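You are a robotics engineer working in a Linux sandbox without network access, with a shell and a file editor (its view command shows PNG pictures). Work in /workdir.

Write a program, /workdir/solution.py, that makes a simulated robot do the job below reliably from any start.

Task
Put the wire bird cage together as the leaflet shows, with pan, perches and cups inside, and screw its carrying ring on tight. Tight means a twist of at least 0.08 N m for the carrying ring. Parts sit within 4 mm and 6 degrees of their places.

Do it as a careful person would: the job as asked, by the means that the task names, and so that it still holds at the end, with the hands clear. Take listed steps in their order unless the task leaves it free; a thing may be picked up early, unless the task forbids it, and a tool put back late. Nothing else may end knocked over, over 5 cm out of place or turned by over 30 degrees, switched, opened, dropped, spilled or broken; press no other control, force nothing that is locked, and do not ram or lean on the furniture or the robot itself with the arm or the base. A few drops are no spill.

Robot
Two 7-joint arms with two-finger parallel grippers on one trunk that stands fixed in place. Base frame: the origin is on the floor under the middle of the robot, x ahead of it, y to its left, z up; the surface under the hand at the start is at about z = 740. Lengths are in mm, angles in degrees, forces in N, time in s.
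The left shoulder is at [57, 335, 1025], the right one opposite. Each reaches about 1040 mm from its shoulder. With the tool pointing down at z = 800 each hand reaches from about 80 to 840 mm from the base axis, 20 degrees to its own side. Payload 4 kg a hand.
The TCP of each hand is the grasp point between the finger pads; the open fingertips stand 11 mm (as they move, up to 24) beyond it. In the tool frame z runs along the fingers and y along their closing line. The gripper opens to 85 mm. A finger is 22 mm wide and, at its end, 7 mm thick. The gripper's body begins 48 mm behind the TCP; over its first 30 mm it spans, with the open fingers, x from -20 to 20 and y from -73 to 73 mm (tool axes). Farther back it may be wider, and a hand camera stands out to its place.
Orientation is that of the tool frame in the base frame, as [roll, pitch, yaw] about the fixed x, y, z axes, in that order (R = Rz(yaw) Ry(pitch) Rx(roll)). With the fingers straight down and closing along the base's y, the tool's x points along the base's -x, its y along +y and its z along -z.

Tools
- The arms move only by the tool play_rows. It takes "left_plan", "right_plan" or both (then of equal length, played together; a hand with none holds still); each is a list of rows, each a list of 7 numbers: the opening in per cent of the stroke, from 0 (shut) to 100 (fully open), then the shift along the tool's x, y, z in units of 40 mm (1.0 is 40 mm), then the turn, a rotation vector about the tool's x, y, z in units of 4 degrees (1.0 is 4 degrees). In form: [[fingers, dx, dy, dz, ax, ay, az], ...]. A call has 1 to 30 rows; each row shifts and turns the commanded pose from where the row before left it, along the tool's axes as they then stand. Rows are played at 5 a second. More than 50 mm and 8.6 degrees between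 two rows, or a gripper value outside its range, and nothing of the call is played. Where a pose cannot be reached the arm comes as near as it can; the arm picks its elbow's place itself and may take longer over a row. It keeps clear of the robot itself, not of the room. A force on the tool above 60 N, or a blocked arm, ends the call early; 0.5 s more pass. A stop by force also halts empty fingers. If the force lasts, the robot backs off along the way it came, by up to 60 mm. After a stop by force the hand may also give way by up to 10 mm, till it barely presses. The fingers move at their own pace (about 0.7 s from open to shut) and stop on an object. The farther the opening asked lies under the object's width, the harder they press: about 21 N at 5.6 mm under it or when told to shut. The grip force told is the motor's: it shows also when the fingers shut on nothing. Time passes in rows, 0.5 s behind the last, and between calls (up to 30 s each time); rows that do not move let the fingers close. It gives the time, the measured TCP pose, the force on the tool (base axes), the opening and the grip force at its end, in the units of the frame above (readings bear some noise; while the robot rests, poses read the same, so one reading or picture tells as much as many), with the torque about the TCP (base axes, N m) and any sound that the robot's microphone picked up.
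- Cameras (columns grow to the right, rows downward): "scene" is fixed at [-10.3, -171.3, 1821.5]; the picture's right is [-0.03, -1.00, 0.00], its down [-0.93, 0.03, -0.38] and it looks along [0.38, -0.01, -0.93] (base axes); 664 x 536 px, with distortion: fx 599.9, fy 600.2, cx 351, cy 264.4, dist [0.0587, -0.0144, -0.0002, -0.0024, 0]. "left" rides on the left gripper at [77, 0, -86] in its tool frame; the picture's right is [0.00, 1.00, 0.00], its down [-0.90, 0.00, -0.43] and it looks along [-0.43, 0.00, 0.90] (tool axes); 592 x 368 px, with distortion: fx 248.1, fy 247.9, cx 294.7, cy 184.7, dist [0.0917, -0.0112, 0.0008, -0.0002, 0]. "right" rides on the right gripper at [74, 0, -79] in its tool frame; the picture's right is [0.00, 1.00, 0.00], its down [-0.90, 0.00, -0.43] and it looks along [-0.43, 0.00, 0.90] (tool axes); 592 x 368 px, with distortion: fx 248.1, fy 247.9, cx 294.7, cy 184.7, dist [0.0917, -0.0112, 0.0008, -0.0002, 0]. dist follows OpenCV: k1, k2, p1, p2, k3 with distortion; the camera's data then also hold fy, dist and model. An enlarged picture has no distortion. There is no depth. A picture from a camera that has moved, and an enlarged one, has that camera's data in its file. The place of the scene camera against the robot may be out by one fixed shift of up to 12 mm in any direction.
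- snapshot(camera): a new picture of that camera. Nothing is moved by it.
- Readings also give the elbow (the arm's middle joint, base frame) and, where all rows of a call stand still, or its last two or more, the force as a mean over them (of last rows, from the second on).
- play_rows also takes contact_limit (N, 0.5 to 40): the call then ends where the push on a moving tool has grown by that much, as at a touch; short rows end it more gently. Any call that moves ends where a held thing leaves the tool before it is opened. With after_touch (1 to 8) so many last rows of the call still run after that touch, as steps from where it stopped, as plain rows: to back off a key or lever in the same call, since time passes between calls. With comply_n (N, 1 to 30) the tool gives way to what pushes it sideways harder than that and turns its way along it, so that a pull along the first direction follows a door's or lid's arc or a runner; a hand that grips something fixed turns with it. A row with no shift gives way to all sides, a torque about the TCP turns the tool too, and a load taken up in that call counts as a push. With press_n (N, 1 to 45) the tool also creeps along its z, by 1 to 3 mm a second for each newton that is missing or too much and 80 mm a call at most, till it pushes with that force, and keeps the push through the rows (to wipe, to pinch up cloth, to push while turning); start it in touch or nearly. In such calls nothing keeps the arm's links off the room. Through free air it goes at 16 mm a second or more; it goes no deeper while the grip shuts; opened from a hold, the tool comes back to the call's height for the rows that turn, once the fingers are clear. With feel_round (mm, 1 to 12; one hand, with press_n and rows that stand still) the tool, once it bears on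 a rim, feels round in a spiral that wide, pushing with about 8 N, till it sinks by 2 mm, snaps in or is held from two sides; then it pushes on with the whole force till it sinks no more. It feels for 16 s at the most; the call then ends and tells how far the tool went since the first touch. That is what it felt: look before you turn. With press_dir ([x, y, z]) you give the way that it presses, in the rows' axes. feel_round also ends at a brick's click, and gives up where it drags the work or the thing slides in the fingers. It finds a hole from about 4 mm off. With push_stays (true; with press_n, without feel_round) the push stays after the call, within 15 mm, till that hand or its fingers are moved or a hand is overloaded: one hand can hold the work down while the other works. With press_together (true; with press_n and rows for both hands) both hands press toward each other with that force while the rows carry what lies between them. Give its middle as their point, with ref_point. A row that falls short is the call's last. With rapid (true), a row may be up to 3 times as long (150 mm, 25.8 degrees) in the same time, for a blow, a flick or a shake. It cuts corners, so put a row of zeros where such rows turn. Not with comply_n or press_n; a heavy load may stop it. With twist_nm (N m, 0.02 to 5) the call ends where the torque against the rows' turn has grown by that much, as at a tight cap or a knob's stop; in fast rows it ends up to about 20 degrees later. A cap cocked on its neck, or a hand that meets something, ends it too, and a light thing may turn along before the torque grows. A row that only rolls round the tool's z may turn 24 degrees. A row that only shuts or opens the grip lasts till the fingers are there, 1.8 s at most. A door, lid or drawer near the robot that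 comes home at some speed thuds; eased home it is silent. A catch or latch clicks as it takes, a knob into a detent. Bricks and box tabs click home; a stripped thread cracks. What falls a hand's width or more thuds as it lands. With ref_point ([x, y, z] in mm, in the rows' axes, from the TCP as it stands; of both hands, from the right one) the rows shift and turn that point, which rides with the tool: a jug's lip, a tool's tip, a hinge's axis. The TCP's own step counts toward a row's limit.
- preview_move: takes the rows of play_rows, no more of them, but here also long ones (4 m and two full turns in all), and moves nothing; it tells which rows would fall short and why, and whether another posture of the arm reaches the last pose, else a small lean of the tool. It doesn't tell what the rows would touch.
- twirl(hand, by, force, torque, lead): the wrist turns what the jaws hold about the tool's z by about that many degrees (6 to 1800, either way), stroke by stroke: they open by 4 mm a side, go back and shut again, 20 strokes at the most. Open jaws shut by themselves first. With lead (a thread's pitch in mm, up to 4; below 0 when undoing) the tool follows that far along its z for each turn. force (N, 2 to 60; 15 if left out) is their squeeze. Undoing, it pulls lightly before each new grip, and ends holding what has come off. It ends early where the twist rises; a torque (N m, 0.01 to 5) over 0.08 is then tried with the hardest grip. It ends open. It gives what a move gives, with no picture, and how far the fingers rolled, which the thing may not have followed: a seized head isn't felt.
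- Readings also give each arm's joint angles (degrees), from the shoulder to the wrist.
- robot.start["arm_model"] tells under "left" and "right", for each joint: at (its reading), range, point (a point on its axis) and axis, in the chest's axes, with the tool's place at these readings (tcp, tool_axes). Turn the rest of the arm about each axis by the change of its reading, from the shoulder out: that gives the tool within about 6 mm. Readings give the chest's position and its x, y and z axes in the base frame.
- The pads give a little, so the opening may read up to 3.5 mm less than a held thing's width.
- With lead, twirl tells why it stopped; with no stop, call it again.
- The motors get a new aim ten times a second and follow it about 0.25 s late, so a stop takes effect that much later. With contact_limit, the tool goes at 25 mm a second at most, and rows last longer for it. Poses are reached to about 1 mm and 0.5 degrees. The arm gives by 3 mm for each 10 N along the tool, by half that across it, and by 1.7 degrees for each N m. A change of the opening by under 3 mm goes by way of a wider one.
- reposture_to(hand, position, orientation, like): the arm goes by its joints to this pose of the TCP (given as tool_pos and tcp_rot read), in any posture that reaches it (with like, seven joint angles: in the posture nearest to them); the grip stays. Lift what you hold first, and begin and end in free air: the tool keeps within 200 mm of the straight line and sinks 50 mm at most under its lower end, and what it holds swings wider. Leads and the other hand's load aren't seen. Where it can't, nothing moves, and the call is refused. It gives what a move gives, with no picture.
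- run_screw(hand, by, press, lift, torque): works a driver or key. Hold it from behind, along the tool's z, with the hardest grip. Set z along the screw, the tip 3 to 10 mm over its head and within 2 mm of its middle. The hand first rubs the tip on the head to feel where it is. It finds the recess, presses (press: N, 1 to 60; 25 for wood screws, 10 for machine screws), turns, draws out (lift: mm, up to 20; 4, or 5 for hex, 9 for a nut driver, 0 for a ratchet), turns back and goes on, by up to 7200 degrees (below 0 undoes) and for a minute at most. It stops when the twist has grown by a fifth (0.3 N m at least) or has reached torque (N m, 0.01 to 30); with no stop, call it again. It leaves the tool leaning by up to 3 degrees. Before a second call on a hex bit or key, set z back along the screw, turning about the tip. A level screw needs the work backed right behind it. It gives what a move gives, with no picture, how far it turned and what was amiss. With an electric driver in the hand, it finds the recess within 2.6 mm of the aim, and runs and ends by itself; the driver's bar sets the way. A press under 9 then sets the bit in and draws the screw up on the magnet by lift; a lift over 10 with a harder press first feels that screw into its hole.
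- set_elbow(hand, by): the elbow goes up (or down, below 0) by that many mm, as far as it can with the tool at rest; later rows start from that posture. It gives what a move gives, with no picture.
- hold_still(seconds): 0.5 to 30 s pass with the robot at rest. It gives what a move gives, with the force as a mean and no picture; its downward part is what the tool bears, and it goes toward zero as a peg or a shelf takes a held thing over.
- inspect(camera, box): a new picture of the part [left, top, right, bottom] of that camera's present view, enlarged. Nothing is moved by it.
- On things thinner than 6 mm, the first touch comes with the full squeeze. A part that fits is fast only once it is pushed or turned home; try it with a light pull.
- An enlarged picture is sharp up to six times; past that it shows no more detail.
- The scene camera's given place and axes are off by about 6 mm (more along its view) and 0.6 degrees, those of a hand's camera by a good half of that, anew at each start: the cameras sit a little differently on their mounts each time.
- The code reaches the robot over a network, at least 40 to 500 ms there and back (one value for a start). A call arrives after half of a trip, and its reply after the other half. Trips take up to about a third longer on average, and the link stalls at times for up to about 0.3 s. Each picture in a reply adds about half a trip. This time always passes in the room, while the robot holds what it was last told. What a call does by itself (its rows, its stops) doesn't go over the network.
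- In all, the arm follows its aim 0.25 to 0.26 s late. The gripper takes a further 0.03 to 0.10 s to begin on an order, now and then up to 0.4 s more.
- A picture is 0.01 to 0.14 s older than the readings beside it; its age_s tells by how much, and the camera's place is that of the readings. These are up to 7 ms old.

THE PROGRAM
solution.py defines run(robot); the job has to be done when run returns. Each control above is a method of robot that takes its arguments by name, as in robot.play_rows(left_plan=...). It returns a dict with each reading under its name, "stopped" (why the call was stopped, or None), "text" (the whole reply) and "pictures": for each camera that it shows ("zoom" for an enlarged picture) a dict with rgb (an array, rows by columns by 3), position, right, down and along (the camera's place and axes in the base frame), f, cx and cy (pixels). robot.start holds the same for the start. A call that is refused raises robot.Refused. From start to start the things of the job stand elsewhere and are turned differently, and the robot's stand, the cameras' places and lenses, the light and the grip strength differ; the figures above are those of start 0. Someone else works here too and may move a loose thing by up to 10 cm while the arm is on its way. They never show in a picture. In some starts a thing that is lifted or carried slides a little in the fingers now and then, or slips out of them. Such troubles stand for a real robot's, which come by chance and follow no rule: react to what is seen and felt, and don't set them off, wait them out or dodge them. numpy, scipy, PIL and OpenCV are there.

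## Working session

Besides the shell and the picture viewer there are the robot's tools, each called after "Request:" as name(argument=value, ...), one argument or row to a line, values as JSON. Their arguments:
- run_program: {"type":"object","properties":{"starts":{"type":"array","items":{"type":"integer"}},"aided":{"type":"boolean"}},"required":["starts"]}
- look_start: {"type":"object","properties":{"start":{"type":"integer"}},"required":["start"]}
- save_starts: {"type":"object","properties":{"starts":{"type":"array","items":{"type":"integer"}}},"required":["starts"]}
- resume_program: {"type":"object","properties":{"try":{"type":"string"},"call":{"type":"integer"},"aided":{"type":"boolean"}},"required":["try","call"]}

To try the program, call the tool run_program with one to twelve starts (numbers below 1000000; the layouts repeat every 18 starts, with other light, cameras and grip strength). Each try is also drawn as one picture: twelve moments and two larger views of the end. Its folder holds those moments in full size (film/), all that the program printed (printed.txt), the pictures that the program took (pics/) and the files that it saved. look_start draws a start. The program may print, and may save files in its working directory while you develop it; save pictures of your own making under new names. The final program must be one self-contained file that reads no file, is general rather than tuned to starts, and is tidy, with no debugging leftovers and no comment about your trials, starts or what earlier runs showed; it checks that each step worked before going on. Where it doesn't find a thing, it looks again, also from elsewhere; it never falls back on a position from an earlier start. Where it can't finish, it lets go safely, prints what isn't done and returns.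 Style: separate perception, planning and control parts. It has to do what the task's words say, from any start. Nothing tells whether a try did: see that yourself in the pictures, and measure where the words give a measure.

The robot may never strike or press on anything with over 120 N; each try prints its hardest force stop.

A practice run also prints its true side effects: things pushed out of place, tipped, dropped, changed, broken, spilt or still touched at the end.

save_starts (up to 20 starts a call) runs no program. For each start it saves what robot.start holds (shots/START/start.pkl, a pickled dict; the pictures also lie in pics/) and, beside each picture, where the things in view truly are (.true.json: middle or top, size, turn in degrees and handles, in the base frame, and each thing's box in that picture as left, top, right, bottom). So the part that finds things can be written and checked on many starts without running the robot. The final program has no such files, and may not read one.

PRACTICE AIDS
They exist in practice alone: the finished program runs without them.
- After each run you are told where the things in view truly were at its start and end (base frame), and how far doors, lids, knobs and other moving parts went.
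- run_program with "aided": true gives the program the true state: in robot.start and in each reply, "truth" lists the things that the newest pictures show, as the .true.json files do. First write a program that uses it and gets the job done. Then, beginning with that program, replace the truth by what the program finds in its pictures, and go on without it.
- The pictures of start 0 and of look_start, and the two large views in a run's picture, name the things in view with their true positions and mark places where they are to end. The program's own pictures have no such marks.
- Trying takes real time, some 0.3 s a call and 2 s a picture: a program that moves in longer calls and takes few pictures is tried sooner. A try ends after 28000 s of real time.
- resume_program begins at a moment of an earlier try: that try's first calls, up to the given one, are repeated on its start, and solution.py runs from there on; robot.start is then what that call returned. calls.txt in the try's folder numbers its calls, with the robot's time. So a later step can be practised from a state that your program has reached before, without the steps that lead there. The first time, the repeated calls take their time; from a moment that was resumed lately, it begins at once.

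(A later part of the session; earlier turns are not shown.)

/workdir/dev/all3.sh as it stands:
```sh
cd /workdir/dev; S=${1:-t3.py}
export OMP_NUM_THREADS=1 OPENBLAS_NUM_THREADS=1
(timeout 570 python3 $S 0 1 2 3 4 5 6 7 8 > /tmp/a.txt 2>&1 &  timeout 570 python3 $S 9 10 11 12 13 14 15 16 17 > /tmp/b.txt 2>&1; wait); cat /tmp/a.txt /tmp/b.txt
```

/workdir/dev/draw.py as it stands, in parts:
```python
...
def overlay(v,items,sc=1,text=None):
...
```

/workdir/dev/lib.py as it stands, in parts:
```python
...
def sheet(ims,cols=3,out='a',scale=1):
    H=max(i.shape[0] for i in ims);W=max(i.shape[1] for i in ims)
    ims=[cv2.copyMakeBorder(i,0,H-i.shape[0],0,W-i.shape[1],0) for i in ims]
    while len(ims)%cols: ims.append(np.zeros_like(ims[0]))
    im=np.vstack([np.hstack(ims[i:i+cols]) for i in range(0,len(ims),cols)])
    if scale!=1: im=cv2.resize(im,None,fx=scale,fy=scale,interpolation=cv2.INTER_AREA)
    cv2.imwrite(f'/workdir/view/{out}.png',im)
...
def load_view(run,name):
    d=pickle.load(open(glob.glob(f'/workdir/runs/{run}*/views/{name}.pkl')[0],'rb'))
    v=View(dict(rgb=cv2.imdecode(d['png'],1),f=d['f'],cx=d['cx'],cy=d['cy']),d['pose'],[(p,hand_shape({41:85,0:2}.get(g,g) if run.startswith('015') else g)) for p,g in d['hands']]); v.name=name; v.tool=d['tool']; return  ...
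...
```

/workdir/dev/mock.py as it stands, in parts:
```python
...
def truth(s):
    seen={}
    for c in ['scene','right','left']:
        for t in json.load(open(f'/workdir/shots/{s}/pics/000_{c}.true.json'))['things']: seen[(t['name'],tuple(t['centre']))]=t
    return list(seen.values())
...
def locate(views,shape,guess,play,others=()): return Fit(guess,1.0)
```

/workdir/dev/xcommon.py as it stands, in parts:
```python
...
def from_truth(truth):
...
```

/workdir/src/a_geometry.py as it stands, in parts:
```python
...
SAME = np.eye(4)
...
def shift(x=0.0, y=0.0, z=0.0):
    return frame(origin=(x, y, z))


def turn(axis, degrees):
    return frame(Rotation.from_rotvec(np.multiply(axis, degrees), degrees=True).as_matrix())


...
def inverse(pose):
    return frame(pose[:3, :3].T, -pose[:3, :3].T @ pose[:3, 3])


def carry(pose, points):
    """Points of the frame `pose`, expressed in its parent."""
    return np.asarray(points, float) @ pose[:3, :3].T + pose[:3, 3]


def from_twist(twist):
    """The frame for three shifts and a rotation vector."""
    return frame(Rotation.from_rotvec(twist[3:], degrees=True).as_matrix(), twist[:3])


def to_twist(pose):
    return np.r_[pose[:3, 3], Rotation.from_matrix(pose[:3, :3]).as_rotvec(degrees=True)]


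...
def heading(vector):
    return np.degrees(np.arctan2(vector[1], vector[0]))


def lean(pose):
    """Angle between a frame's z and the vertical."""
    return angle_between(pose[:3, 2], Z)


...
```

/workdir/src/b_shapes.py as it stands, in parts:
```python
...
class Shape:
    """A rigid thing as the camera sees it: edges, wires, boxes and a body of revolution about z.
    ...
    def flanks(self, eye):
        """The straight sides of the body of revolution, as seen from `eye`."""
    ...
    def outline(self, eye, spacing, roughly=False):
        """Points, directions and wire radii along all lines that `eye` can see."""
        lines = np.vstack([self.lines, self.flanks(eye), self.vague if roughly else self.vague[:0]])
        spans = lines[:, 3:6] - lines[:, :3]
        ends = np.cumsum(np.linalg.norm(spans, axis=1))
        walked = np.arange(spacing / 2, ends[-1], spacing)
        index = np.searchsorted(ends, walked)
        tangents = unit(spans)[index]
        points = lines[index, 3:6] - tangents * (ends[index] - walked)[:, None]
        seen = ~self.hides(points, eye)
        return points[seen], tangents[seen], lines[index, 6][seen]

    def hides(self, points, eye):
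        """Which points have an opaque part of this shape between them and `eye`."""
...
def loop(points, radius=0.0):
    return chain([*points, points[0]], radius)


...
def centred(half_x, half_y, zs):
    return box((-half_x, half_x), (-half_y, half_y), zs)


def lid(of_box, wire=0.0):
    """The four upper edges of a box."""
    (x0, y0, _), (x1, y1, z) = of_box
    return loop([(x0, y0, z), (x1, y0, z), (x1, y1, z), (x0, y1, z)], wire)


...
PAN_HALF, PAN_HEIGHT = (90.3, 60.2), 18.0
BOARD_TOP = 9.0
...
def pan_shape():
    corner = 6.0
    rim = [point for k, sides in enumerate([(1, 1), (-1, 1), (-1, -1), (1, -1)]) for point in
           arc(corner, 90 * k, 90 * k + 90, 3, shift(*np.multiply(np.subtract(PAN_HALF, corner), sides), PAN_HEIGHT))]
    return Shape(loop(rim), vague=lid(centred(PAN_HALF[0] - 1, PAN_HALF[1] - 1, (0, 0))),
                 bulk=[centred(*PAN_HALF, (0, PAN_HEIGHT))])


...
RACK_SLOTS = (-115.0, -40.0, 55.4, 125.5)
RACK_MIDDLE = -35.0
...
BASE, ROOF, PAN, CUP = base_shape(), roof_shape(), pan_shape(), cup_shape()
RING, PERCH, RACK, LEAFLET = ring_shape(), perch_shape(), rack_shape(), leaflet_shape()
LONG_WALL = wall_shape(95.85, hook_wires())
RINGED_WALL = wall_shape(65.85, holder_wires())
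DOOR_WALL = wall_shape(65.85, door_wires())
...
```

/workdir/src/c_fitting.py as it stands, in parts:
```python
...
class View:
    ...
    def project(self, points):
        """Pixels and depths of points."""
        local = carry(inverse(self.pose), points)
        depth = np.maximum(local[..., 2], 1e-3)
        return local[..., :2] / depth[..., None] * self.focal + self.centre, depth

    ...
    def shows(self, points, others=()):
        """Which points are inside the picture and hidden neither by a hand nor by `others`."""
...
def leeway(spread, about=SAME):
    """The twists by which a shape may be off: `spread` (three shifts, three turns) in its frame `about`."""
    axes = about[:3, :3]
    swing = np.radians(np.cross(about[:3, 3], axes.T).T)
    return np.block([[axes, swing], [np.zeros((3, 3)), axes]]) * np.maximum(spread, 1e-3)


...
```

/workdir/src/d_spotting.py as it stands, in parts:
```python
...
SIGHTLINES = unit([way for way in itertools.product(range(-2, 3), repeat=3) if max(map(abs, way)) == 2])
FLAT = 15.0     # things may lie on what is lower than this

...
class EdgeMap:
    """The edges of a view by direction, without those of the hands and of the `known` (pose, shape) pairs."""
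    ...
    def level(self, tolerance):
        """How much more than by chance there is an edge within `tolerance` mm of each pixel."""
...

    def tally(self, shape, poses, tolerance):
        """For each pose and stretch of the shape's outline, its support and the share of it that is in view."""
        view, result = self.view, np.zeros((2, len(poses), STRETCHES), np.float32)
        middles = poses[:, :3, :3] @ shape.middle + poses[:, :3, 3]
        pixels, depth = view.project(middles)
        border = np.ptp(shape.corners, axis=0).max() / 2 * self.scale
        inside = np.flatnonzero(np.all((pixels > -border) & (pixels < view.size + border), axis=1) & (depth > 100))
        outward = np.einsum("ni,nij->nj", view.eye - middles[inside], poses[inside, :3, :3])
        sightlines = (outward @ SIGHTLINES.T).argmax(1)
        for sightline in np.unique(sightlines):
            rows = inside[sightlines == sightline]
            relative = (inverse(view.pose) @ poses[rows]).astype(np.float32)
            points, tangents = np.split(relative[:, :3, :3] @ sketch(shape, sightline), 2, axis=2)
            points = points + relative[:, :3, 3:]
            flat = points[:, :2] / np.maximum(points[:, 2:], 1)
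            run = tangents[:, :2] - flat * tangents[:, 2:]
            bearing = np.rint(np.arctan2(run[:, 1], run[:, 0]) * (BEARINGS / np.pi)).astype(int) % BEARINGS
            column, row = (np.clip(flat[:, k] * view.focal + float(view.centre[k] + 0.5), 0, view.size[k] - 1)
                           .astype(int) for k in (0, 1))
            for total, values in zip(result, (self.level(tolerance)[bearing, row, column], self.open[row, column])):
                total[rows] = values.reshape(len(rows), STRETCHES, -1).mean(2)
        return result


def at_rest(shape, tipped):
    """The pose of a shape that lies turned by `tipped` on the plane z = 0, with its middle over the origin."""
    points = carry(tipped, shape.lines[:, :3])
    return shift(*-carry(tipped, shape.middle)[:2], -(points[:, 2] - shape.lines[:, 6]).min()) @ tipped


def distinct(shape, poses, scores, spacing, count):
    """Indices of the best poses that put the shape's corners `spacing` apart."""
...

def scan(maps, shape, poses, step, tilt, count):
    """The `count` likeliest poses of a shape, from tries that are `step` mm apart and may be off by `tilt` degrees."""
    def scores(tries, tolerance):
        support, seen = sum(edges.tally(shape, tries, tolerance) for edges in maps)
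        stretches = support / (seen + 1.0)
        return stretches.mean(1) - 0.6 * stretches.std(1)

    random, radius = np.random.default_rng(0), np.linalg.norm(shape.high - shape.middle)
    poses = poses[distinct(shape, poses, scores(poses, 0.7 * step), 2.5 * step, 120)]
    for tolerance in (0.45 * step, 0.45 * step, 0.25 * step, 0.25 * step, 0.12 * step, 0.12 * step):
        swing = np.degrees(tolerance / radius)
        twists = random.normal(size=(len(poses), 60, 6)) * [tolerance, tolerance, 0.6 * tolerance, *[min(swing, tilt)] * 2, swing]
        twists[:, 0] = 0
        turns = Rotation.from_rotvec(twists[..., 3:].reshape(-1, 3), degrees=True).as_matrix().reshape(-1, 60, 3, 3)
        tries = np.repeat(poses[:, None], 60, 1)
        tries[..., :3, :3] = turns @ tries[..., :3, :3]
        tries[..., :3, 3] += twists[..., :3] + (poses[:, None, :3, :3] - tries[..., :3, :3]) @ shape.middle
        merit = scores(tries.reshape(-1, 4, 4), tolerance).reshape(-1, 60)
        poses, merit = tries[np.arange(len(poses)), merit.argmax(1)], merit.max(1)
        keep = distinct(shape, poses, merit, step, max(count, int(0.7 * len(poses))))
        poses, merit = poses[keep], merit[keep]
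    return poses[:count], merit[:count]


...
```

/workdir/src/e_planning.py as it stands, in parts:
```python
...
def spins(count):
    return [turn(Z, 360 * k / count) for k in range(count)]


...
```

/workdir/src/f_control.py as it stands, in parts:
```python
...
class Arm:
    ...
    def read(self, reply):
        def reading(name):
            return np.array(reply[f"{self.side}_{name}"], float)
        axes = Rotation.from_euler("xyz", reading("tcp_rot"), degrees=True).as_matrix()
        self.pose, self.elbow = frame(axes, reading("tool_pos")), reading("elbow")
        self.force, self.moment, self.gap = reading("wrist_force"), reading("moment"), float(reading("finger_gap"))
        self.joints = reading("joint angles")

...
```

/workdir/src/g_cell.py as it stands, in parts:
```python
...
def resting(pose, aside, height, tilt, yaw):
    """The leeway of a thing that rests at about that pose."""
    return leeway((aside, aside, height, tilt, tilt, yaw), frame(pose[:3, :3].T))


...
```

```bash
cd /workdir; python3 - <<'PYEOF'
s=open('src/b_shapes.py').read()
s=s.replace('''    return Shape(loop(rim), vague=lid(centred(PAN_HALF[0] - 1, PAN_HALF[1] - 1, (0, 0))),
                 bulk=[centred(*PAN_HALF, (0, PAN_HEIGHT))])''','''    inner = np.subtract(PAN_HALF, 1)
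    return Shape(loop(rim), [centred(*inner, (0, PAN_HEIGHT - 1))], vague=lid(centred(*inner, (0, 0))))''')
s=s.replace('''        lines = np.vstack([self.lines, self.flanks(eye), self.vague if roughly else self.vague[:0]])
''','''        vague = self.vague if roughly else self.vague[:0]
        lines = np.vstack([vague, self.lines, self.flanks(eye)])
''')
s=s.replace('''        seen = ~self.hides(points, eye)
''','''        seen = (index < len(vague)) | ~self.hides(points, eye)
''')
open('src/b_shapes.py','w').write(s)
s=open('src/d_spotting.py').read()
a=s.index('def scan(')
s=s[:a]+'''def scan(maps, shape, rests, area, heights, count):
    """The `count` likeliest poses of a shape that rests within an area (two corners) and between two heights.

    `rests` are pairs of a way in which it may be tipped and the yaw after which it looks the same again.
    """
    radius = np.linalg.norm(shape.high - shape.middle)
    step, random = np.clip(radius / 9, 7, 22), np.random.default_rng(0)
    lying = [turn(Z, yaw) @ at_rest(shape, tipped) for tipped, period in rests
             for yaw in np.arange(0, period, np.degrees(1.3 * step / radius))]
    grid = np.meshgrid(*(np.arange(*ends, step) for ends in np.transpose(area)), np.mean(heights), 0, range(len(lying)))
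    tries = np.stack(grid, -1).reshape(-1, 5).astype(np.float32)

    def poses_of(tries):
        """From rows of x, y, z, more yaw and the number of a way of lying."""
        poses = np.array(lying, np.float32)[tries[:, 4].astype(int)]
        flat = (poses[:, 0] + 1j * poses[:, 1]) * np.exp(1j * tries[:, 3:4])
        poses[:, 0], poses[:, 1] = flat.real, flat.imag
        poses[:, :3, 3] += tries[:, :3]
        return poses

    def scores(tries, tolerance):
        poses = poses_of(tries)
        support, seen = sum(edges.tally(shape, poses, tolerance) for edges in maps)
        stretches = support / (seen + 1.0)
        return stretches.mean(1) - 0.6 * stretches.std(1)

    tries = tries[distinct(shape, poses_of(tries), scores(tries, 0.7 * step), 2 * step, 120)]
    for tolerance in step * np.repeat([0.45, 0.25, 0.12], 2):
        near = np.repeat(tries[:, None], 50, 1)
        near[:, 1:] += random.normal(size=near[:, 1:].shape) * tolerance * [1, 1, 1, 1 / radius, 0]
        near[..., 2] = np.clip(near[..., 2], *heights)
        merit = scores(near.reshape(-1, 5), tolerance).reshape(len(tries), -1)
        tries, merit = near[np.arange(len(near)), merit.argmax(1)], merit.max(1)
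        keep = distinct(shape, poses_of(tries), merit, step, max(count, int(0.7 * len(tries))))
        tries, merit = tries[keep], merit[keep]
    return poses_of(tries[:count]).astype(float), merit[:count]
'''
open('src/d_spotting.py','w').write(s)
PYEOF
cat > dev/t7.py <<'PYEOF'
from mock import *
import lib; locate=lib.locate
NAME={id(v):k for k,v in vars(lib).items() if isinstance(v,Shape)}
def runname(n): return glob.glob(f'/workdir/runs/02[234]_start{n+18}')[0].split('/')[-1]
def survey(n,js=(0,)):
    r=runname(n); return [load_view(r,f's{k}_{j}') for k in range(6) for j in js if os.path.exists(f'/workdir/runs/{r}/views/s{k}_{j}.pkl')]
def true_things(n):
    T=from_truth(truth(n)+([dict(name='carrying ring',centre=[538,-713,765],yaw=26)] if n==0 else []))
    for t in T:
        if t.name=='leaflet': t.shape=LEAFLET
    return T
def errs(shape,poses,T):
    tr=[t for t in T if t.shape is shape]
    if not tr: return 'no truth'
    return ' '.join(f'{min(np.linalg.norm(carry(p,shape.middle)-carry(t.pose,shape.middle)) for t in tr):.0f}' +(f'(t{lean(p):.0f})' if lean(p)>1 else '') for p in poses)
if __name__=='__main__':
  for n in map(int,sys.argv[1:]):
    if n==3: continue
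    T=true_things(n); views=survey(n); out=f'{n}'
    known=[(t.pose,t.shape) for t in T if t.shape in (BASE,RACK,ROOF)]
    for shape,rests,area in [(LEAFLET,[(turn(Z,-130),80)],((650,-500),(1000,300))),(PAN,[(SAME,180)],((230,-800),(800,450))),
        (CUP,[(SAME,1),(turn(X,65),360)],((200,-800),(800,450))),(RING,[(SAME,180),(turn(X,106),360),(turn(Y,79),360)],((200,-800),(800,450)))]:
        t0=time.time()
        maps=[EdgeMap(v,known,740) for v in views]
        poses,m=scan(maps,shape,rests,area,(738,751),4)
        out+=f' | {NAME[id(shape)]} {time.time()-t0:.0f}s {m} {errs(shape,poses,T)}'
        known+=[(t.pose,t.shape) for t in T if t.shape is shape or (shape is PAN and t.shape in (LONG_WALL,RINGED_WALL,DOOR_WALL,PERCH))]
    print(out,flush=True)
PYEOF
cd dev; bash all3.sh t7.py
```

```text
0 | LEAFLET 2s [0.21 0.1  0.09 0.08] 5 105 102 66 | PAN 9s [0.12 0.11 0.11 0.1 ] 18 343 342 24 | CUP 17s [0.21 0.12 0.11 0.11] 4 2(t65) 9(t65) 6(t65) | RING 45s [0.11 0.1  0.09 0.08] 8 9 19(t106) 948(t79)
1 | LEAFLET 3s [0.18 0.07 0.07 0.06] 4 106 205 100 | PAN 9s [0.12 0.1  0.08 0.08] 21 17 190 94 | CUP 18s [0.26 0.24 0.17 0.16] 3 4 6(t65) 7(t65) | RING 47s [0.09 0.09 0.08 0.08] 213 5 4 366(t79)
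2 | LEAFLET 3s [0.22 0.09 0.09 0.07] 4 101 70 205 | PAN 9s [0.11 0.1  0.1  0.09] 17 247 246 33 | CUP 19s [0.27 0.26 0.24 0.17] 4 4 2 9(t65) | RING 43s [0.12 0.11 0.11 0.08] 1 2 2 28(t106)
4 | LEAFLET 2s [0.16 0.06 0.05 0.05] 5 208 209 73 | PAN 8s [0.15 0.12 0.08 0.08] 18 20 228 549 | CUP 16s [0.19 0.17 0.12 0.11] 10 3(t65) 10(t65) 1033(t65) | RING 43s [0.1  0.1  0.1  0.09] 2 11 4 2
5 | LEAFLET 2s [0.13 0.05 0.04 0.04] 4 143 164 59 | PAN 8s [0.11 0.09 0.09 0.08] 16 684 93 190 | CUP 17s [0.24 0.21 0.12 0.12] 2 4 8(t65) 11(t65) | RING 42s [0.09 0.08 0.07 0.07] 3 577(t106) 7 456
6 | LEAFLET 2s [0.23 0.1  0.08 0.08] 4 102 63 145 | PAN 8s [0.14 0.09 0.09 0.08] 18 187 186 215 | CUP 16s [0.28 0.23 0.21 0.14] 3 9 9(t65) 8(t65) | RING 46s [0.11 0.09 0.09 0.08] 2 2 1 575(t79)
7 | LEAFLET 3s [0.23 0.1  0.09 0.09] 4 103 99 67 | PAN 9s [0.11 0.09 0.09 0.09] 20 30 104 189 | CUP 20s [0.3  0.21 0.16 0.15] 2 2 11(t65) 10(t65) | RING 47s [0.09 0.09 0.08 0.07] 2(t79) 22 19 39(t79)
9 | LEAFLET 3s [0.13 0.06 0.05 0.05] no truth | PAN 9s [0.13 0.11 0.11 0.1 ] 17 22 91 362 | CUP 17s [0.16 0.14 0.14 0.13] 3 7(t65) 2(t65) 11(t65) | RING 45s [0.1  0.09 0.08 0.07] 93(t106) 2 2 80
10 | LEAFLET 3s [0.14 0.08 0.06 0.05] 4 73 150 210 | PAN 9s [0.11 0.09 0.09 0.08] 18 188 187 208 | CUP 19s [0.25 0.17 0.13 0.13] 3 3 11(t65) 17(t65) | RING 46s [0.11 0.09 0.09 0.06] 11 7 7 948(t79)
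11 | LEAFLET 3s [0.12 0.06 0.05 0.04] no truth | PAN 9s [0.16 0.14 0.1  0.08] 18 25 89 648 | CUP 19s [0.27 0.26 0.21 0.17] 1 5 2 14(t65) | RING 44s [0.17 0.1  0.08 0.08] 3(t106) 11(t106) 30 20(t106)
12 | LEAFLET 2s [0.16 0.04 0.04 0.04] 5 65 104 204 | PAN 8s [0.13 0.08 0.08 0.08] 19 265 529 616 | CUP 16s [0.28 0.26 0.23 0.13] 2 2 1 7(t65) | RING 43s [0.11 0.09 0.09 0.08] 393(t79) 1 194 934(t79)
13 | LEAFLET 2s [0.22 0.1  0.09 0.09] 4 70 101 105 | PAN 8s [0.12 0.1  0.09 0.09] 18 246 220 152 | CUP 17s [0.17 0.14 0.13 0.11] 11(t65) 8 8(t65) 12(t65) | RING 42s [0.1  0.1  0.1  0.09] 764(t79) 2 753 767
14 | LEAFLET 2s [0.24 0.1  0.1  0.09] 4 71 98 104 | PAN 8s [0.1  0.1  0.09 0.09] 23 21 186 187 | CUP 16s [0.21 0.2  0.2  0.14] 3 12 3 8(t65) | RING 46s [0.1  0.08 0.07 0.07] 1 487(t79) 3 866(t79)
15 | LEAFLET 3s [0.22 0.1  0.09 0.09] 4 101 62 210 | PAN 10s [0.1  0.1  0.09 0.08] 298 299 18 677 | CUP 20s [0.28 0.27 0.21 0.19] 0 2 3 7(t65) | RING 46s [0.1  0.09 0.08 0.07] 2 957(t79) 2 272(t79)
```

```bash
cd /workdir/dev; cat > v4.py <<'PYEOF'
from t7 import *
ims=[]
for n in (0,12):
    T=true_things(n); views=survey(n); known=[(t.pose,t.shape) for t in T if t.shape in (BASE,RACK,ROOF)]
    maps=[EdgeMap(v,known,740) for v in views]; tp=[t for t in T if t.shape is PAN][0].pose
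    poses,m=scan(maps,PAN,[(SAME,180)],(tp[:2,3]-50,tp[:2,3]+50),(738,751),2)
    print(m,poses[0][:3,3]-tp[:3,3],tp[:3,3])
    for tol in (5,3,1.5):
        s,w=sum(e.tally(PAN,np.array([tp,poses[0]]),tol) for e in maps); print(s/(w+1))
    for k in (2,5): ims.append(overlay(views[k],[(PAN,poses[0])],1.3))
sheet(ims,2,'a',1)
PYEOF
python3 v4.py
```

```text
[0.13 0.1 ] [ -7.26   1.53 -16.  ] [ 327. -435.  749.]
[[0.23 0.26 0.28 0.21 0.32 0.23 0.16 0.23]
 [0.31 0.18 0.23 0.14 0.18 0.27 0.33 0.19]]
[[0.22 0.25 0.27 0.17 0.32 0.19 0.15 0.21]
 [0.31 0.12 0.24 0.13 0.16 0.26 0.33 0.13]]
[[0.19 0.24 0.26 0.15 0.3  0.15 0.12 0.2 ]
 [0.27 0.05 0.21 0.14 0.13 0.26 0.28 0.08]]
[0.13 0.09] [ -2.85 -10.36 -16.2 ] [ 392. -346.  749.]
[[0.26 0.29 0.32 0.25 0.34 0.25 0.24 0.28]
 [0.28 0.14 0.27 0.14 0.25 0.14 0.29 0.22]]
[[0.21 0.24 0.34 0.26 0.36 0.26 0.22 0.26]
 [0.3  0.17 0.23 0.09 0.22 0.12 0.29 0.18]]
[[0.16 0.14 0.33 0.23 0.33 0.25 0.2  0.25]
 [0.25 0.17 0.15 0.08 0.16 0.12 0.25 0.12]]
```

```bash
cd /workdir; python3 - <<'PYEOF'
s=open('src/d_spotting.py').read()
s=s.replace('''    points = carry(tipped, shape.lines[:, :3])
    return shift(*-carry(tipped, shape.middle)[:2], -(points[:, 2] - shape.lines[:, 6]).min()) @ tipped
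''','''    lowest = [*(carry(tipped, shape.lines[:, :3])[:, 2] - shape.lines[:, 6]), *carry(tipped, shape.boxes)[..., 2].flat]
    return shift(*-carry(tipped, shape.middle)[:2], -min(lowest)) @ tipped
''')
open('src/d_spotting.py','w').write(s)
PYEOF
cd dev; cat > v5.py <<'PYEOF'
from t7 import *
ims=[]
for n in range(18):
    if n==3: continue
    T=true_things(n); views=survey(n,(0,)); p=[t for t in T if t.shape is RING][0].pose; c=carry(p,RING.middle); row=[]
    for v in views:
        u,d=v.project(c[None]); 
        if v.shows(c[None])[0]: row.append((d[0],cv2.resize(cv2.getRectSubPix(np.ascontiguousarray(v.rgb[:,:,::-1]),(50,50),tuple(u[0].astype(float))),None,fx=2.5,fy=2.5,interpolation=cv2.INTER_CUBIC)))
    row=[r[1] for r in sorted(row,key=lambda r:r[0])][:3]
    while len(row)<3: row.append(row[0]*0)
    im=np.hstack(row); cv2.putText(im,str(n),(3,14),0,.5,(0,0,255),2); ims.append(im)
sheet(ims,4,'a',1)
PYEOF
python3 v5.py
```

```text
(no output)
```

View /workdir/view/a.png

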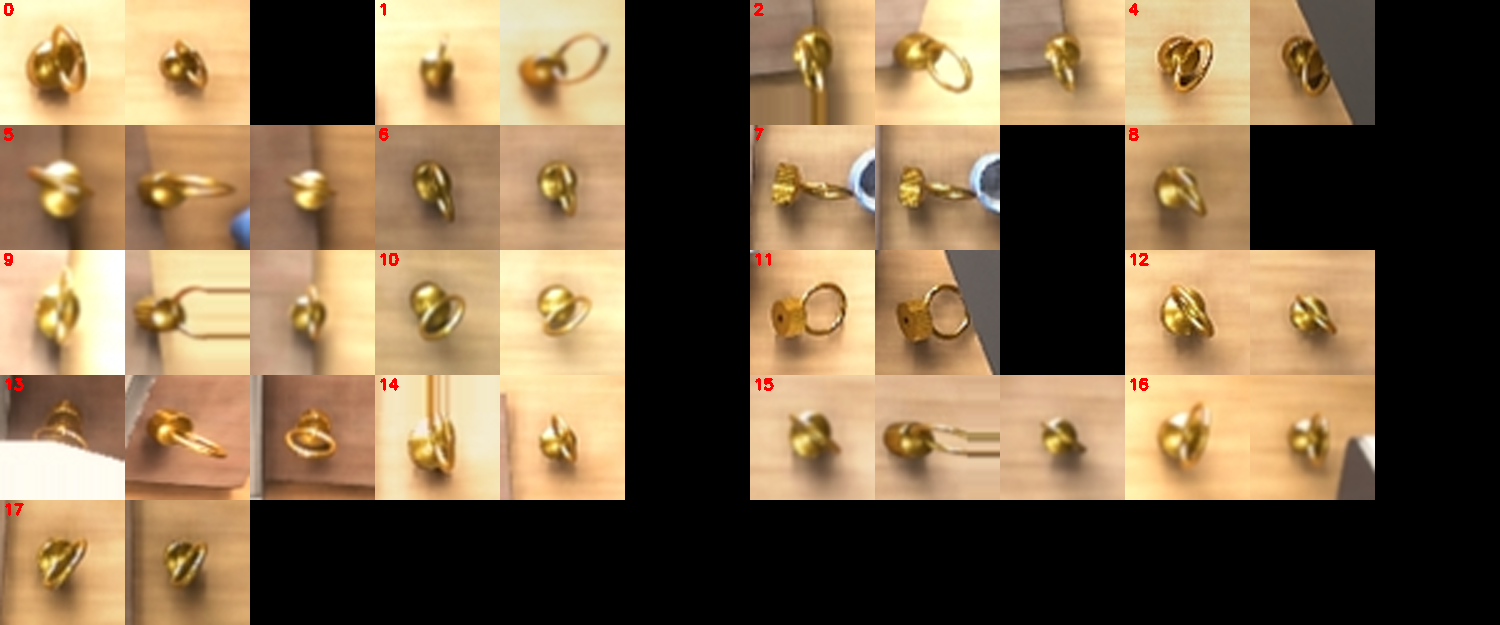

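```bash
cd /workdir; python3 - <<'PYEOF'
s=open('src/d_spotting.py').read()
s=s.replace('''    def tally(self, shape''','''    def roundness(self, points):
        """For each point, how well edges of all directions gather about it, and whether it is in view."""
        pixels, _ = self.view.project(points)
        column, row = np.clip(pixels + 0.5, 0, self.view.size - 1).astype(int).T
        return np.array([np.sort(self.level(16)[:, row, column], axis=0)[:3].mean(0), self.open[row, column]])

    def tally(self, shape''')
a=s.index("    grid = np.meshgrid"); b=s.index("    def poses_of")
s=s[:a]+'''    places = np.stack(np.meshgrid(*(np.arange(*ends, step) for ends in np.transpose(area)), np.mean(heights)), -1)
    places = places.reshape(-1, 3)

    def roundness(places):
        support, seen = sum(edges.roundness(places + 18 * Z) for edges in maps)
        return support / (seen + 0.5) if radius < SMALL else 0 * seen

    if radius < SMALL:
        places = places[np.argsort(-roundness(places))[:600]]
    tries = np.array([(*place, 0, way) for place in places for way in range(len(lying))], np.float32)

'''+s[b:]
s=s.replace("        return stretches.mean(1) - 0.6 * stretches.std(1)","        return stretches.mean(1) - 0.6 * stretches.std(1) + 0.3 * roundness(tries[:, :3])")
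s=s.replace("FLAT = 15.0 ","SMALL = 50.0    # things within this radius show as round spots\nFLAT = 15.0 ")
open('src/d_spotting.py','w').write(s)
PYEOF
cd dev; bash all3.sh t7.py
```

```text
0 | LEAFLET 4s [0.21 0.1  0.09 0.08] 5 105 102 66 | PAN 12s [0.18 0.12 0.11 0.09] 1 342 344 93 | CUP 5s [0.29 0.22 0.21 0.2 ] 4 238 238 244(t65) | RING 6s [0.25 0.25 0.23 0.22] 11 11 7 17(t106)
1 | LEAFLET 3s [0.18 0.07 0.07 0.06] 4 106 205 100 | PAN 10s [0.17 0.09 0.08 0.08] 2 95 245 593 | CUP 4s [0.34 0.32 0.27 0.26] 5 2 9(t65) 8(t65) | RING 5s [0.24 0.23 0.23 0.21] 2 7 5 214
2 | LEAFLET 3s [0.22 0.09 0.09 0.07] 4 101 70 205 | PAN 10s [0.19 0.14 0.1  0.09] 3 10 247 357 | CUP 4s [0.39 0.39 0.32 0.28] 3 4 2 9(t65) | RING 5s [0.22 0.21 0.21 0.2 ] 1 478(t79) 2 476
4 | LEAFLET 3s [0.16 0.06 0.05 0.05] 5 208 209 73 | PAN 9s [0.23 0.09 0.08 0.07] 3 230 543 506 | CUP 3s [0.28 0.25 0.23 0.21] 5 2(t65) 153 153(t65) | RING 5s [0.21 0.2  0.2  0.18] 1 2 11 19(t79)
5 | LEAFLET 3s [0.13 0.05 0.04 0.04] 4 143 164 59 | PAN 10s [0.18 0.09 0.08 0.07] 2 94 366 150 | CUP 4s [0.35 0.34 0.24 0.24] 2 4 11(t65) 11(t65) | RING 6s [0.19 0.19 0.18 0.18] 3 6 4 9
6 | LEAFLET 3s [0.23 0.1  0.08 0.08] 4 102 63 145 | PAN 9s [0.17 0.09 0.07 0.07] 1 92 639 641 | CUP 3s [0.35 0.35 0.3  0.27] 3 4 8(t65) 8(t65) | RING 6s [0.22 0.21 0.21 0.21] 2 3 7 6
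7 | LEAFLET 3s [0.23 0.1  0.09 0.09] 4 103 99 67 | PAN 10s [0.2  0.09 0.09 0.09] 2 645 96 76 | CUP 4s [0.37 0.29 0.25 0.21] 2 2 11(t65) 10(t65) | RING 6s [0.18 0.18 0.17 0.16] 3(t79) 22 20 446(t106)
8 | LEAFLET 3s [0.14 0.08 0.07 0.06] 5 61 100 207 | PAN 9s [0.17 0.08 0.07 0.07] 10 89 654 554 | CUP 3s [0.22 0.21 0.2  0.2 ] 12 5(t65) 4(t65) 6(t65) | RING 5s [0.18 0.18 0.18 0.18] 489 7 594(t79) 8
9 | LEAFLET 4s [0.13 0.06 0.05 0.05] no truth | PAN 12s [0.19 0.11 0.1  0.1 ] 1 87 361 360 | CUP 4s [0.25 0.24 0.23 0.22] 7 10(t65) 8(t65) 7(t65) | RING 6s [0.19 0.18 0.17 0.16] 2 1 95 30(t106)
10 | LEAFLET 3s [0.14 0.08 0.06 0.05] 4 73 150 210 | PAN 11s [0.17 0.09 0.08 0.08] 4 94 431 204 | CUP 4s [0.37 0.26 0.21 0.2 ] 3 2 12(t65) 12(t65) | RING 6s [0.23 0.2  0.19 0.17] 11 4 7 8
11 | LEAFLET 3s [0.12 0.06 0.05 0.04] no truth | PAN 9s [0.22 0.09 0.09 0.08] 2 88 647 692 | CUP 3s [0.35 0.3  0.25 0.24] 4 2 15(t65) 12(t65) | RING 5s [0.23 0.23 0.18 0.17] 2(t106) 12(t106) 11(t106) 10(t106)
12 | LEAFLET 3s [0.16 0.04 0.04 0.04] 5 65 104 204 | PAN 9s [0.21 0.11 0.08 0.08] 3 94 264 61 | CUP 4s [0.38 0.34 0.24 0.23] 2 2 10(t65) 8(t65) | RING 5s [0.22 0.19 0.19 0.19] 1 22(t106) 17(t79) 3
13 | LEAFLET 3s [0.22 0.1  0.09 0.09] 4 70 101 105 | PAN 10s [0.17 0.11 0.11 0.09] 2 155 156 247 | CUP 3s [0.27 0.26 0.25 0.22] 2(t65) 11 1 7(t65) | RING 5s [0.18 0.17 0.17 0.17] 435 439(t79) 2 452(t79)
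14 | LEAFLET 3s [0.24 0.1  0.1  0.09] 4 71 98 104 | PAN 9s [0.19 0.09 0.08 0.08] 2 94 643 267 | CUP 3s [0.31 0.3  0.3  0.3 ] 3 12 3 9 | RING 6s [0.2  0.2  0.2  0.19] 1 13(t79) 515(t79) 1
15 | LEAFLET 3s [0.22 0.1  0.09 0.09] 4 101 62 210 | PAN 10s [0.15 0.09 0.09 0.08] 2 299 299 223 | CUP 4s [0.39 0.3  0.3  0.29] 3 7(t65) 2 3 | RING 5s [0.23 0.22 0.21 0.19] 2 3(t79) 7 3
16 | LEAFLET 3s [0.2  0.09 0.09 0.09] 5 102 73 63 | PAN 10s [0.15 0.15 0.1  0.1 ] 2 1 298 297 | CUP 3s [0.32 0.29 0.28 0.26] 2 10(t65) 9(t65) 12(t65) | RING 5s [0.25 0.25 0.24 0.22] 5 4 4 11
17 | LEAFLET 3s [0.12 0.05 0.05 0.05] 4 72 206 143 | PAN 9s [0.23 0.11 0.1  0.09] 1 89 358 357 | CUP 4s [0.32 0.26 0.22 0.22] 6 1 9(t65) 11(t65) | RING 5s [0.22 0.22 0.19 0.16] 3 10 1 8
```

```bash
cd /workdir/dev; cat > t8.py <<'PYEOF'
from t7 import *
def nearest_views(views,shape,pose,count):
    pts=carry(pose,shape.skin)
    def worth(v): return v.shows(pts).mean()**2*v.focal/np.linalg.norm(v.eye-carry(pose,shape.middle))
    return sorted(views,key=worth)[-count:]
for n in map(int,sys.argv[1:]):
    T=true_things(n); views=survey(n,(0,1,2)); t0=time.time()
    rack=[t for t in T if t.shape is RACK][0].pose
    g=rack@from_twist([3,-3,3,0,0,.7]); f=locate(nearest_views(views,RACK,g,4),RACK,g,resting(g,4,4,.2,1.2))
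    out=f'{n} rack q{f.quality:.2f} {to_twist(inverse(rack)@f.pose)[[0,1,2,5]]}'; R=f.pose
    for t in T:
        if t.shape in (LONG_WALL,RINGED_WALL,DOOR_WALL,PERCH):
            rel=inverse(rack)@t.pose; out+=f'\n   {NAME[id(t.shape)][:4]} {rel[:3,3]} yaw {heading(rel[:3,0]):.0f} z-axis {rel[:3,2]}'
            if t.shape is PERCH or lean(t.pose)>20: continue
            y=min(RACK_SLOTS,key=lambda y:abs(y-rel[1,3]))
            for sh in (LONG_WALL,RINGED_WALL,DOOR_WALL):
                for flip in spins(2)[:1 if sh is DOOR_WALL else 2]:
                    g=R@shift(RACK_MIDDLE,y,BOARD_TOP)@flip
                    f=locate(nearest_views(views,sh,g,3),sh,g,leeway((2,1,1,4,.3,1)),[(R,RACK)])
                    out+=f' {"*" if sh is t.shape else ""}{f.quality:.2f}'+(f'({np.linalg.norm(carry(f.pose,sh.middle*[1,0,1])-carry(t.pose,sh.middle*[1,0,1])):.0f})' if sh is t.shape else '')
    print(out,f'{time.time()-t0:.0f}s',flush=True)
PYEOF
export OMP_NUM_THREADS=1; (python3 t8.py 0 1 2 > /tmp/a.txt & python3 t8.py 8 9 15 >/tmp/b.txt; wait); cat /tmp/a.txt /tmp/b.txt
```

```text
0 rack q0.78 [ 0.47 -0.13  1.59  0.51]
   LONG [-35.9  124.78   9.43] yaw 0 z-axis [0.   0.07 1.  ] *0.65(2) *0.64(2) 0.60 0.59 0.65
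   LONG [-35.21  55.2    9.43] yaw 0 z-axis [0.   0.07 1.  ] *0.63(2) *0.63(1) 0.62 0.60 0.68
   RING [-35.39 -40.87   9.43] yaw 0 z-axis [0.   0.1  0.99] 0.55 0.57 *0.70(2) *0.67(2) 0.68
   DOOR [ -35.04 -114.83    9.17] yaw 0 z-axis [0.   0.07 1.  ] 0.45 0.45 0.63 0.61 *0.66(3)
   PERC [ 71.8  -79.78  24.  ] yaw 0 z-axis [-0. -1.  0.]
   PERC [115.22 -79.74  24.  ] yaw 0 z-axis [-0. -1.  0.] 14s
1 rack q0.77 [ 0.59  0.5   0.76 -0.28]
   LONG [-33.86 126.04   9.43] yaw 0 z-axis [-0.    0.07  1.  ] *0.72(2) *0.73(2) 0.60 0.62 0.63
   LONG [-34.73  55.69   9.43] yaw 0 z-axis [-0.    0.07  1.  ] *0.70(3) *0.59(3) 0.64 0.62 0.71
   RING [-34.9  -40.91   9.43] yaw 0 z-axis [0.   0.1  0.99] 0.51 0.49 *0.63(1) *0.55(2) 0.60
   DOOR [ -35.59 -114.4     9.17] yaw 0 z-axis [-0.    0.07  1.  ] 0.48 0.47 0.63 0.63 *0.71(2)
   PERC [ 72.25 -80.01  24.  ] yaw 0 z-axis [-0. -1.  0.]
   PERC [114.44 -80.33  24.  ] yaw 0 z-axis [-0. -1.  0.] 13s
2 rack q0.91 [ 0.47 -0.56  0.72  0.07]
   LONG [-35.37 124.79   9.43] yaw 0 z-axis [0.   0.07 1.  ] *0.83(2) *0.84(2) 0.72 0.74 0.97
   LONG [-34.81  54.73   9.43] yaw 0 z-axis [0.   0.07 1.  ] *0.79(0) *0.81(0) 0.69 0.64 0.90
   RING [254.97 -94.22  40.6 ] yaw 173 z-axis [-0.12 -0.99  0.  ]
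   DOOR [ -34.85 -114.73    9.17] yaw 0 z-axis [0.   0.07 1.  ] 0.55 0.56 0.74 0.73 *0.80(2)
   PERC [ 72.27 -79.57  24.  ] yaw 0 z-axis [-0. -1.  0.]
   PERC [115.28 -80.07  24.  ] yaw 0 z-axis [-0. -1.  0.] 10s
8 rack q0.61 [ 1.12 -0.76 -1.1  -0.39]
   LONG [-33.68 125.47   9.43] yaw -0 z-axis [-0.    0.07  1.  ] *0.60(9) *0.58(9) 0.70 0.62 0.66
   LONG [-34.51  54.9    9.43] yaw -0 z-axis [-0.    0.07  1.  ] *0.82(2) *0.83(2) 0.77 0.77 0.86
   RING [-35.32 -41.03   9.43] yaw -0 z-axis [-0.    0.1   0.99] 0.55 0.53 *0.67(3) *0.63(3) 0.68
   DOOR [ -35.67 -114.99    9.17] yaw -0 z-axis [-0.    0.07  1.  ] 0.54 0.54 0.72 0.73 *0.77(1)
   PERC [ 71.46 -80.73  24.  ] yaw -0 z-axis [ 0. -1.  0.]
   PERC [114.74 -81.76  24.  ] yaw -0 z-axis [ 0. -1.  0.] 14s
9 rack q0.72 [ 0.73 -0.64  0.47  0.51]
   LONG [-35.76 124.87   9.43] yaw 0 z-axis [-0.    0.07  1.  ] *0.80(2) *0.80(2) 0.66 0.68 0.70
   LONG [-34.64  54.7    9.43] yaw 0 z-axis [-0.    0.07  1.  ] *0.73(2) *0.72(2) 0.65 0.56 0.62
   RING [-34.82 -41.9    9.43] yaw 0 z-axis [0.   0.1  0.99] 0.79 0.76 *0.68(2) *0.60(2) 0.67
   DOOR [ -33.51 -115.22    9.17] yaw 0 z-axis [-0.    0.07  1.  ] 0.51 0.52 0.64 0.62 *0.70(2)
   PERC [ 73.24 -79.92  24.  ] yaw 0 z-axis [-0. -1.  0.]
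   PERC [116.34 -79.16  24.  ] yaw 0 z-axis [-0. -1.  0.] 15s
15 rack q0.81 [-0.19 -0.77  0.41  0.28]
   LONG [-35.33 124.88   9.43] yaw 0 z-axis [-0.    0.07  1.  ] *0.84(2) *0.82(2) 0.70 0.62 0.81
   LONG [-35.11  54.87   9.43] yaw 0 z-axis [-0.    0.07  1.  ] *0.84(2) *0.82(2) 0.69 0.58 0.84
   RING [-34.75 -41.42   9.43] yaw 0 z-axis [0.   0.1  0.99] 0.56 0.55 *0.76(2) *0.73(1) 0.77
   DOOR [ -34.07 -115.49    9.17] yaw 0 z-axis [-0.    0.07  1.  ] 0.57 0.58 0.81 0.81 *0.85(2)
   PERC [ 72.4  -79.75  24.  ] yaw 0 z-axis [-0. -1.  0.]
   PERC [115.4 -79.   24. ] yaw 0 z-axis [-0. -1.  0.] 13s
```

```bash
cd /workdir/dev; cat > t9.py <<'PYEOF'
from t7 import *
for n in map(int,sys.argv[1:]):
    if n==3: continue
    T=true_things(n); views=survey(n); out=f'{n}'; known=[]; t0=time.time()
    for shape,rests,area,tilt in [(LEAFLET,[(turn(Z,-130),80)],((650,-500),(1000,300)),.3),(BASE,[(SAME,180)],((250,-500),(750,300)),.3),(RACK,[(SAME,360)],((300,-100),(700,450)),.3),(ROOF,[(SAME,180)],((230,-800),(800,0)),2),(PAN,[(SAME,180)],((230,-800),(800,0)),1)]:
        maps=[EdgeMap(v,known,740) for v in views]
        poses,m=scan(maps,shape,rests,area,(738,751),3)
        fits=[locate(views,shape,p,resting(p,4,4,tilt,2),known) for p in poses]
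        out+=f' | {NAME[id(shape)]} '+' '.join(f'{f.quality:.2f}:{errs(shape,[f.pose],T)[:8]}' for f in fits)
        known.append((fits[0].pose,shape))
    print(out,f'{time.time()-t0:.0f}s',flush=True)
PYEOF
bash all3.sh t9.py
```

```text
0 | LEAFLET 0.75:2 0.52:102 0.57:55 | BASE 0.76:2 0.34:43 0.29:41 | RACK 0.79:2 0.45:9 0.57:46 | ROOF 0.91:2 0.91:2 0.64:31 | PAN 0.95:1 0.73:341(t2) 0.74:339(t1) 39s
1 | LEAFLET 0.70:4 0.47:100 0.44:210 | BASE 0.68:1 0.68:1 0.40:43 | RACK 0.81:1 0.56:40 0.36:78 | ROOF 0.83:3 0.43:163(t3) 0.37:173 | PAN 0.89:2 0.32:93(t1) 0.54:242(t3) 38s
2 | LEAFLET 0.76:4 0.57:101 0.56:103 | BASE 0.76:2 0.27:38 0.33:41 | RACK 0.88:1 0.46:70 0.51:72(t2) | ROOF 0.81:2(t4) 0.49:25(t3) 0.41:63(t4) | PAN 0.87:1 0.93:252(t3) 0.93:252(t2) 38s
4 | LEAFLET 0.68:2(t1) 0.38:211 0.59:100(t1) | BASE 0.84:2 0.85:2 0.31:42 | RACK 0.84:2 0.52:56 0.41:82 | ROOF 0.91:2 0.91:2 0.32:97(t3) | PAN 0.96:2 0.55:230 0.33:121(t2) 39s
5 | LEAFLET 0.68:1(t1) 0.44:210 0.56:55(t2) | BASE 0.77:2 0.77:2 0.30:470 | RACK 0.76:2 0.53:47 0.49:68 | ROOF 0.87:2 0.58:55(t4) 0.46:164 | PAN 0.79:3(t5) 0.52:89(t3) 0.77:369(t1) 38s
6 | LEAFLET 0.73:2 0.55:103 0.45:209 | BASE 0.83:2 0.34:245 0.36:201 | RACK 0.80:2 0.50:46 0.46:95 | ROOF 0.88:2 0.45:64(t2) 0.47:61(t1) | PAN 0.93:2 0.42:93 0.51:61(t3) 38s
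7 | LEAFLET 0.71:2 0.60:101 0.53:101 | BASE 0.77:1 0.33:356 0.32:214 | RACK 0.76:1 0.37:87 0.43:95 | ROOF 0.93:2 0.41:165 0.47:63(t1) | PAN 0.84:1 0.37:101 0.46:73 36s
8 | LEAFLET 0.62:11 0.47:55 0.48:63(t1) | BASE 0.55:7 0.55:7 0.22:40 | RACK 0.66:5 0.40:77 0.49:53 | ROOF 0.71:11 0.31:170(t3) 0.44:66(t2) | PAN 0.70:15(t3) 0.41:88(t2) 0.50:311(t2) 38s
9 | LEAFLET 0.75:no truth 0.58:no truth 0.45:no truth | BASE 0.68:2 0.17:120 0.25:36 | RACK 0.78:1 0.54:55 0.41:158 | ROOF 0.83:2 0.51:166(t4) 0.49:62 | PAN 0.91:2 0.51:94(t2) 0.54:361(t2) 40s
10 | LEAFLET 0.63:4 0.43:76 0.38:146 | BASE 0.73:1 0.32:384 0.33:21 | RACK 0.74:1 0.46:53 0.43:94 | ROOF 0.86:3 0.46:65 0.47:169(t2) | PAN 0.89:2(t5) 0.44:92(t2) 0.35:66(t2) 38s
11 | LEAFLET 0.74:no truth 0.62:no truth 0.61:no truth | BASE 0.80:1 0.25:43 0.26:327 | RACK 0.77:2 0.40:66 0.51:53 | ROOF 0.76:2 0.51:61(t3) 0.36:167(t4) | PAN 0.68:1(t1) 0.57:25(t5) 0.41:92(t1) 37s
12 | LEAFLET 0.80:2(t1) 0.28:108 0.58:102(t1) | BASE 0.78:1 0.32:43 0.28:363 | RACK 0.74:2 0.49:53 0.48:15 | ROOF 0.87:2 0.59:58(t1) 0.45:164 | PAN 0.92:3(t3) 0.41:93(t2) 0.55:266(t3) 39s
13 | LEAFLET 0.67:3 0.59:101 0.55:65 | BASE 0.78:1 0.78:1 0.36:329 | RACK 0.66:2 0.38:96 0.39:8 | ROOF 0.91:2 0.49:66(t1) 0.53:61 | PAN 0.85:1 0.47:157(t1) 0.46:157(t1) 39s
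14 | LEAFLET 0.73:3 0.56:101(t1) 0.52:111 | BASE 0.82:1 0.35:353 0.37:136 | RACK 0.76:2 0.42:95 0.48:48 | ROOF 0.89:3 0.63:25 0.49:65 | PAN 0.97:2 0.50:89(t3) 0.48:264(t1) 38s
15 | LEAFLET 0.72:4 0.54:101 0.54:64 | BASE 0.80:2 0.26:43 0.24:42 | RACK 0.73:1 0.49:47 0.42:9 | ROOF 0.72:2(t4) 0.18:284 0.31:286(t3) | PAN 0.84:1 0.69:300(t5) 0.84:302 36s
16 | LEAFLET 0.72:4 0.55:103 0.56:63 | BASE 0.69:1 0.28:37 0.26:39 | RACK 0.71:1 0.42:96 0.46:10 | ROOF 0.89:2 0.33:174(t3) 0.41:34(t1) | PAN 0.74:2(t3) 0.77:2(t3) 0.86:294(t1) 38s
17 | LEAFLET 0.70:2(t2) 0.62:74(t2) 0.48:144(t2) | BASE 0.81:2 0.33:39 0.45:199 | RACK 0.78:2 0.54:44 0.36:68 | ROOF 0.91:2 0.64:59(t2) 0.55:67 | PAN 0.77:1(t1) 0.54:86(t2) 0.53:95(t1) 35s
```

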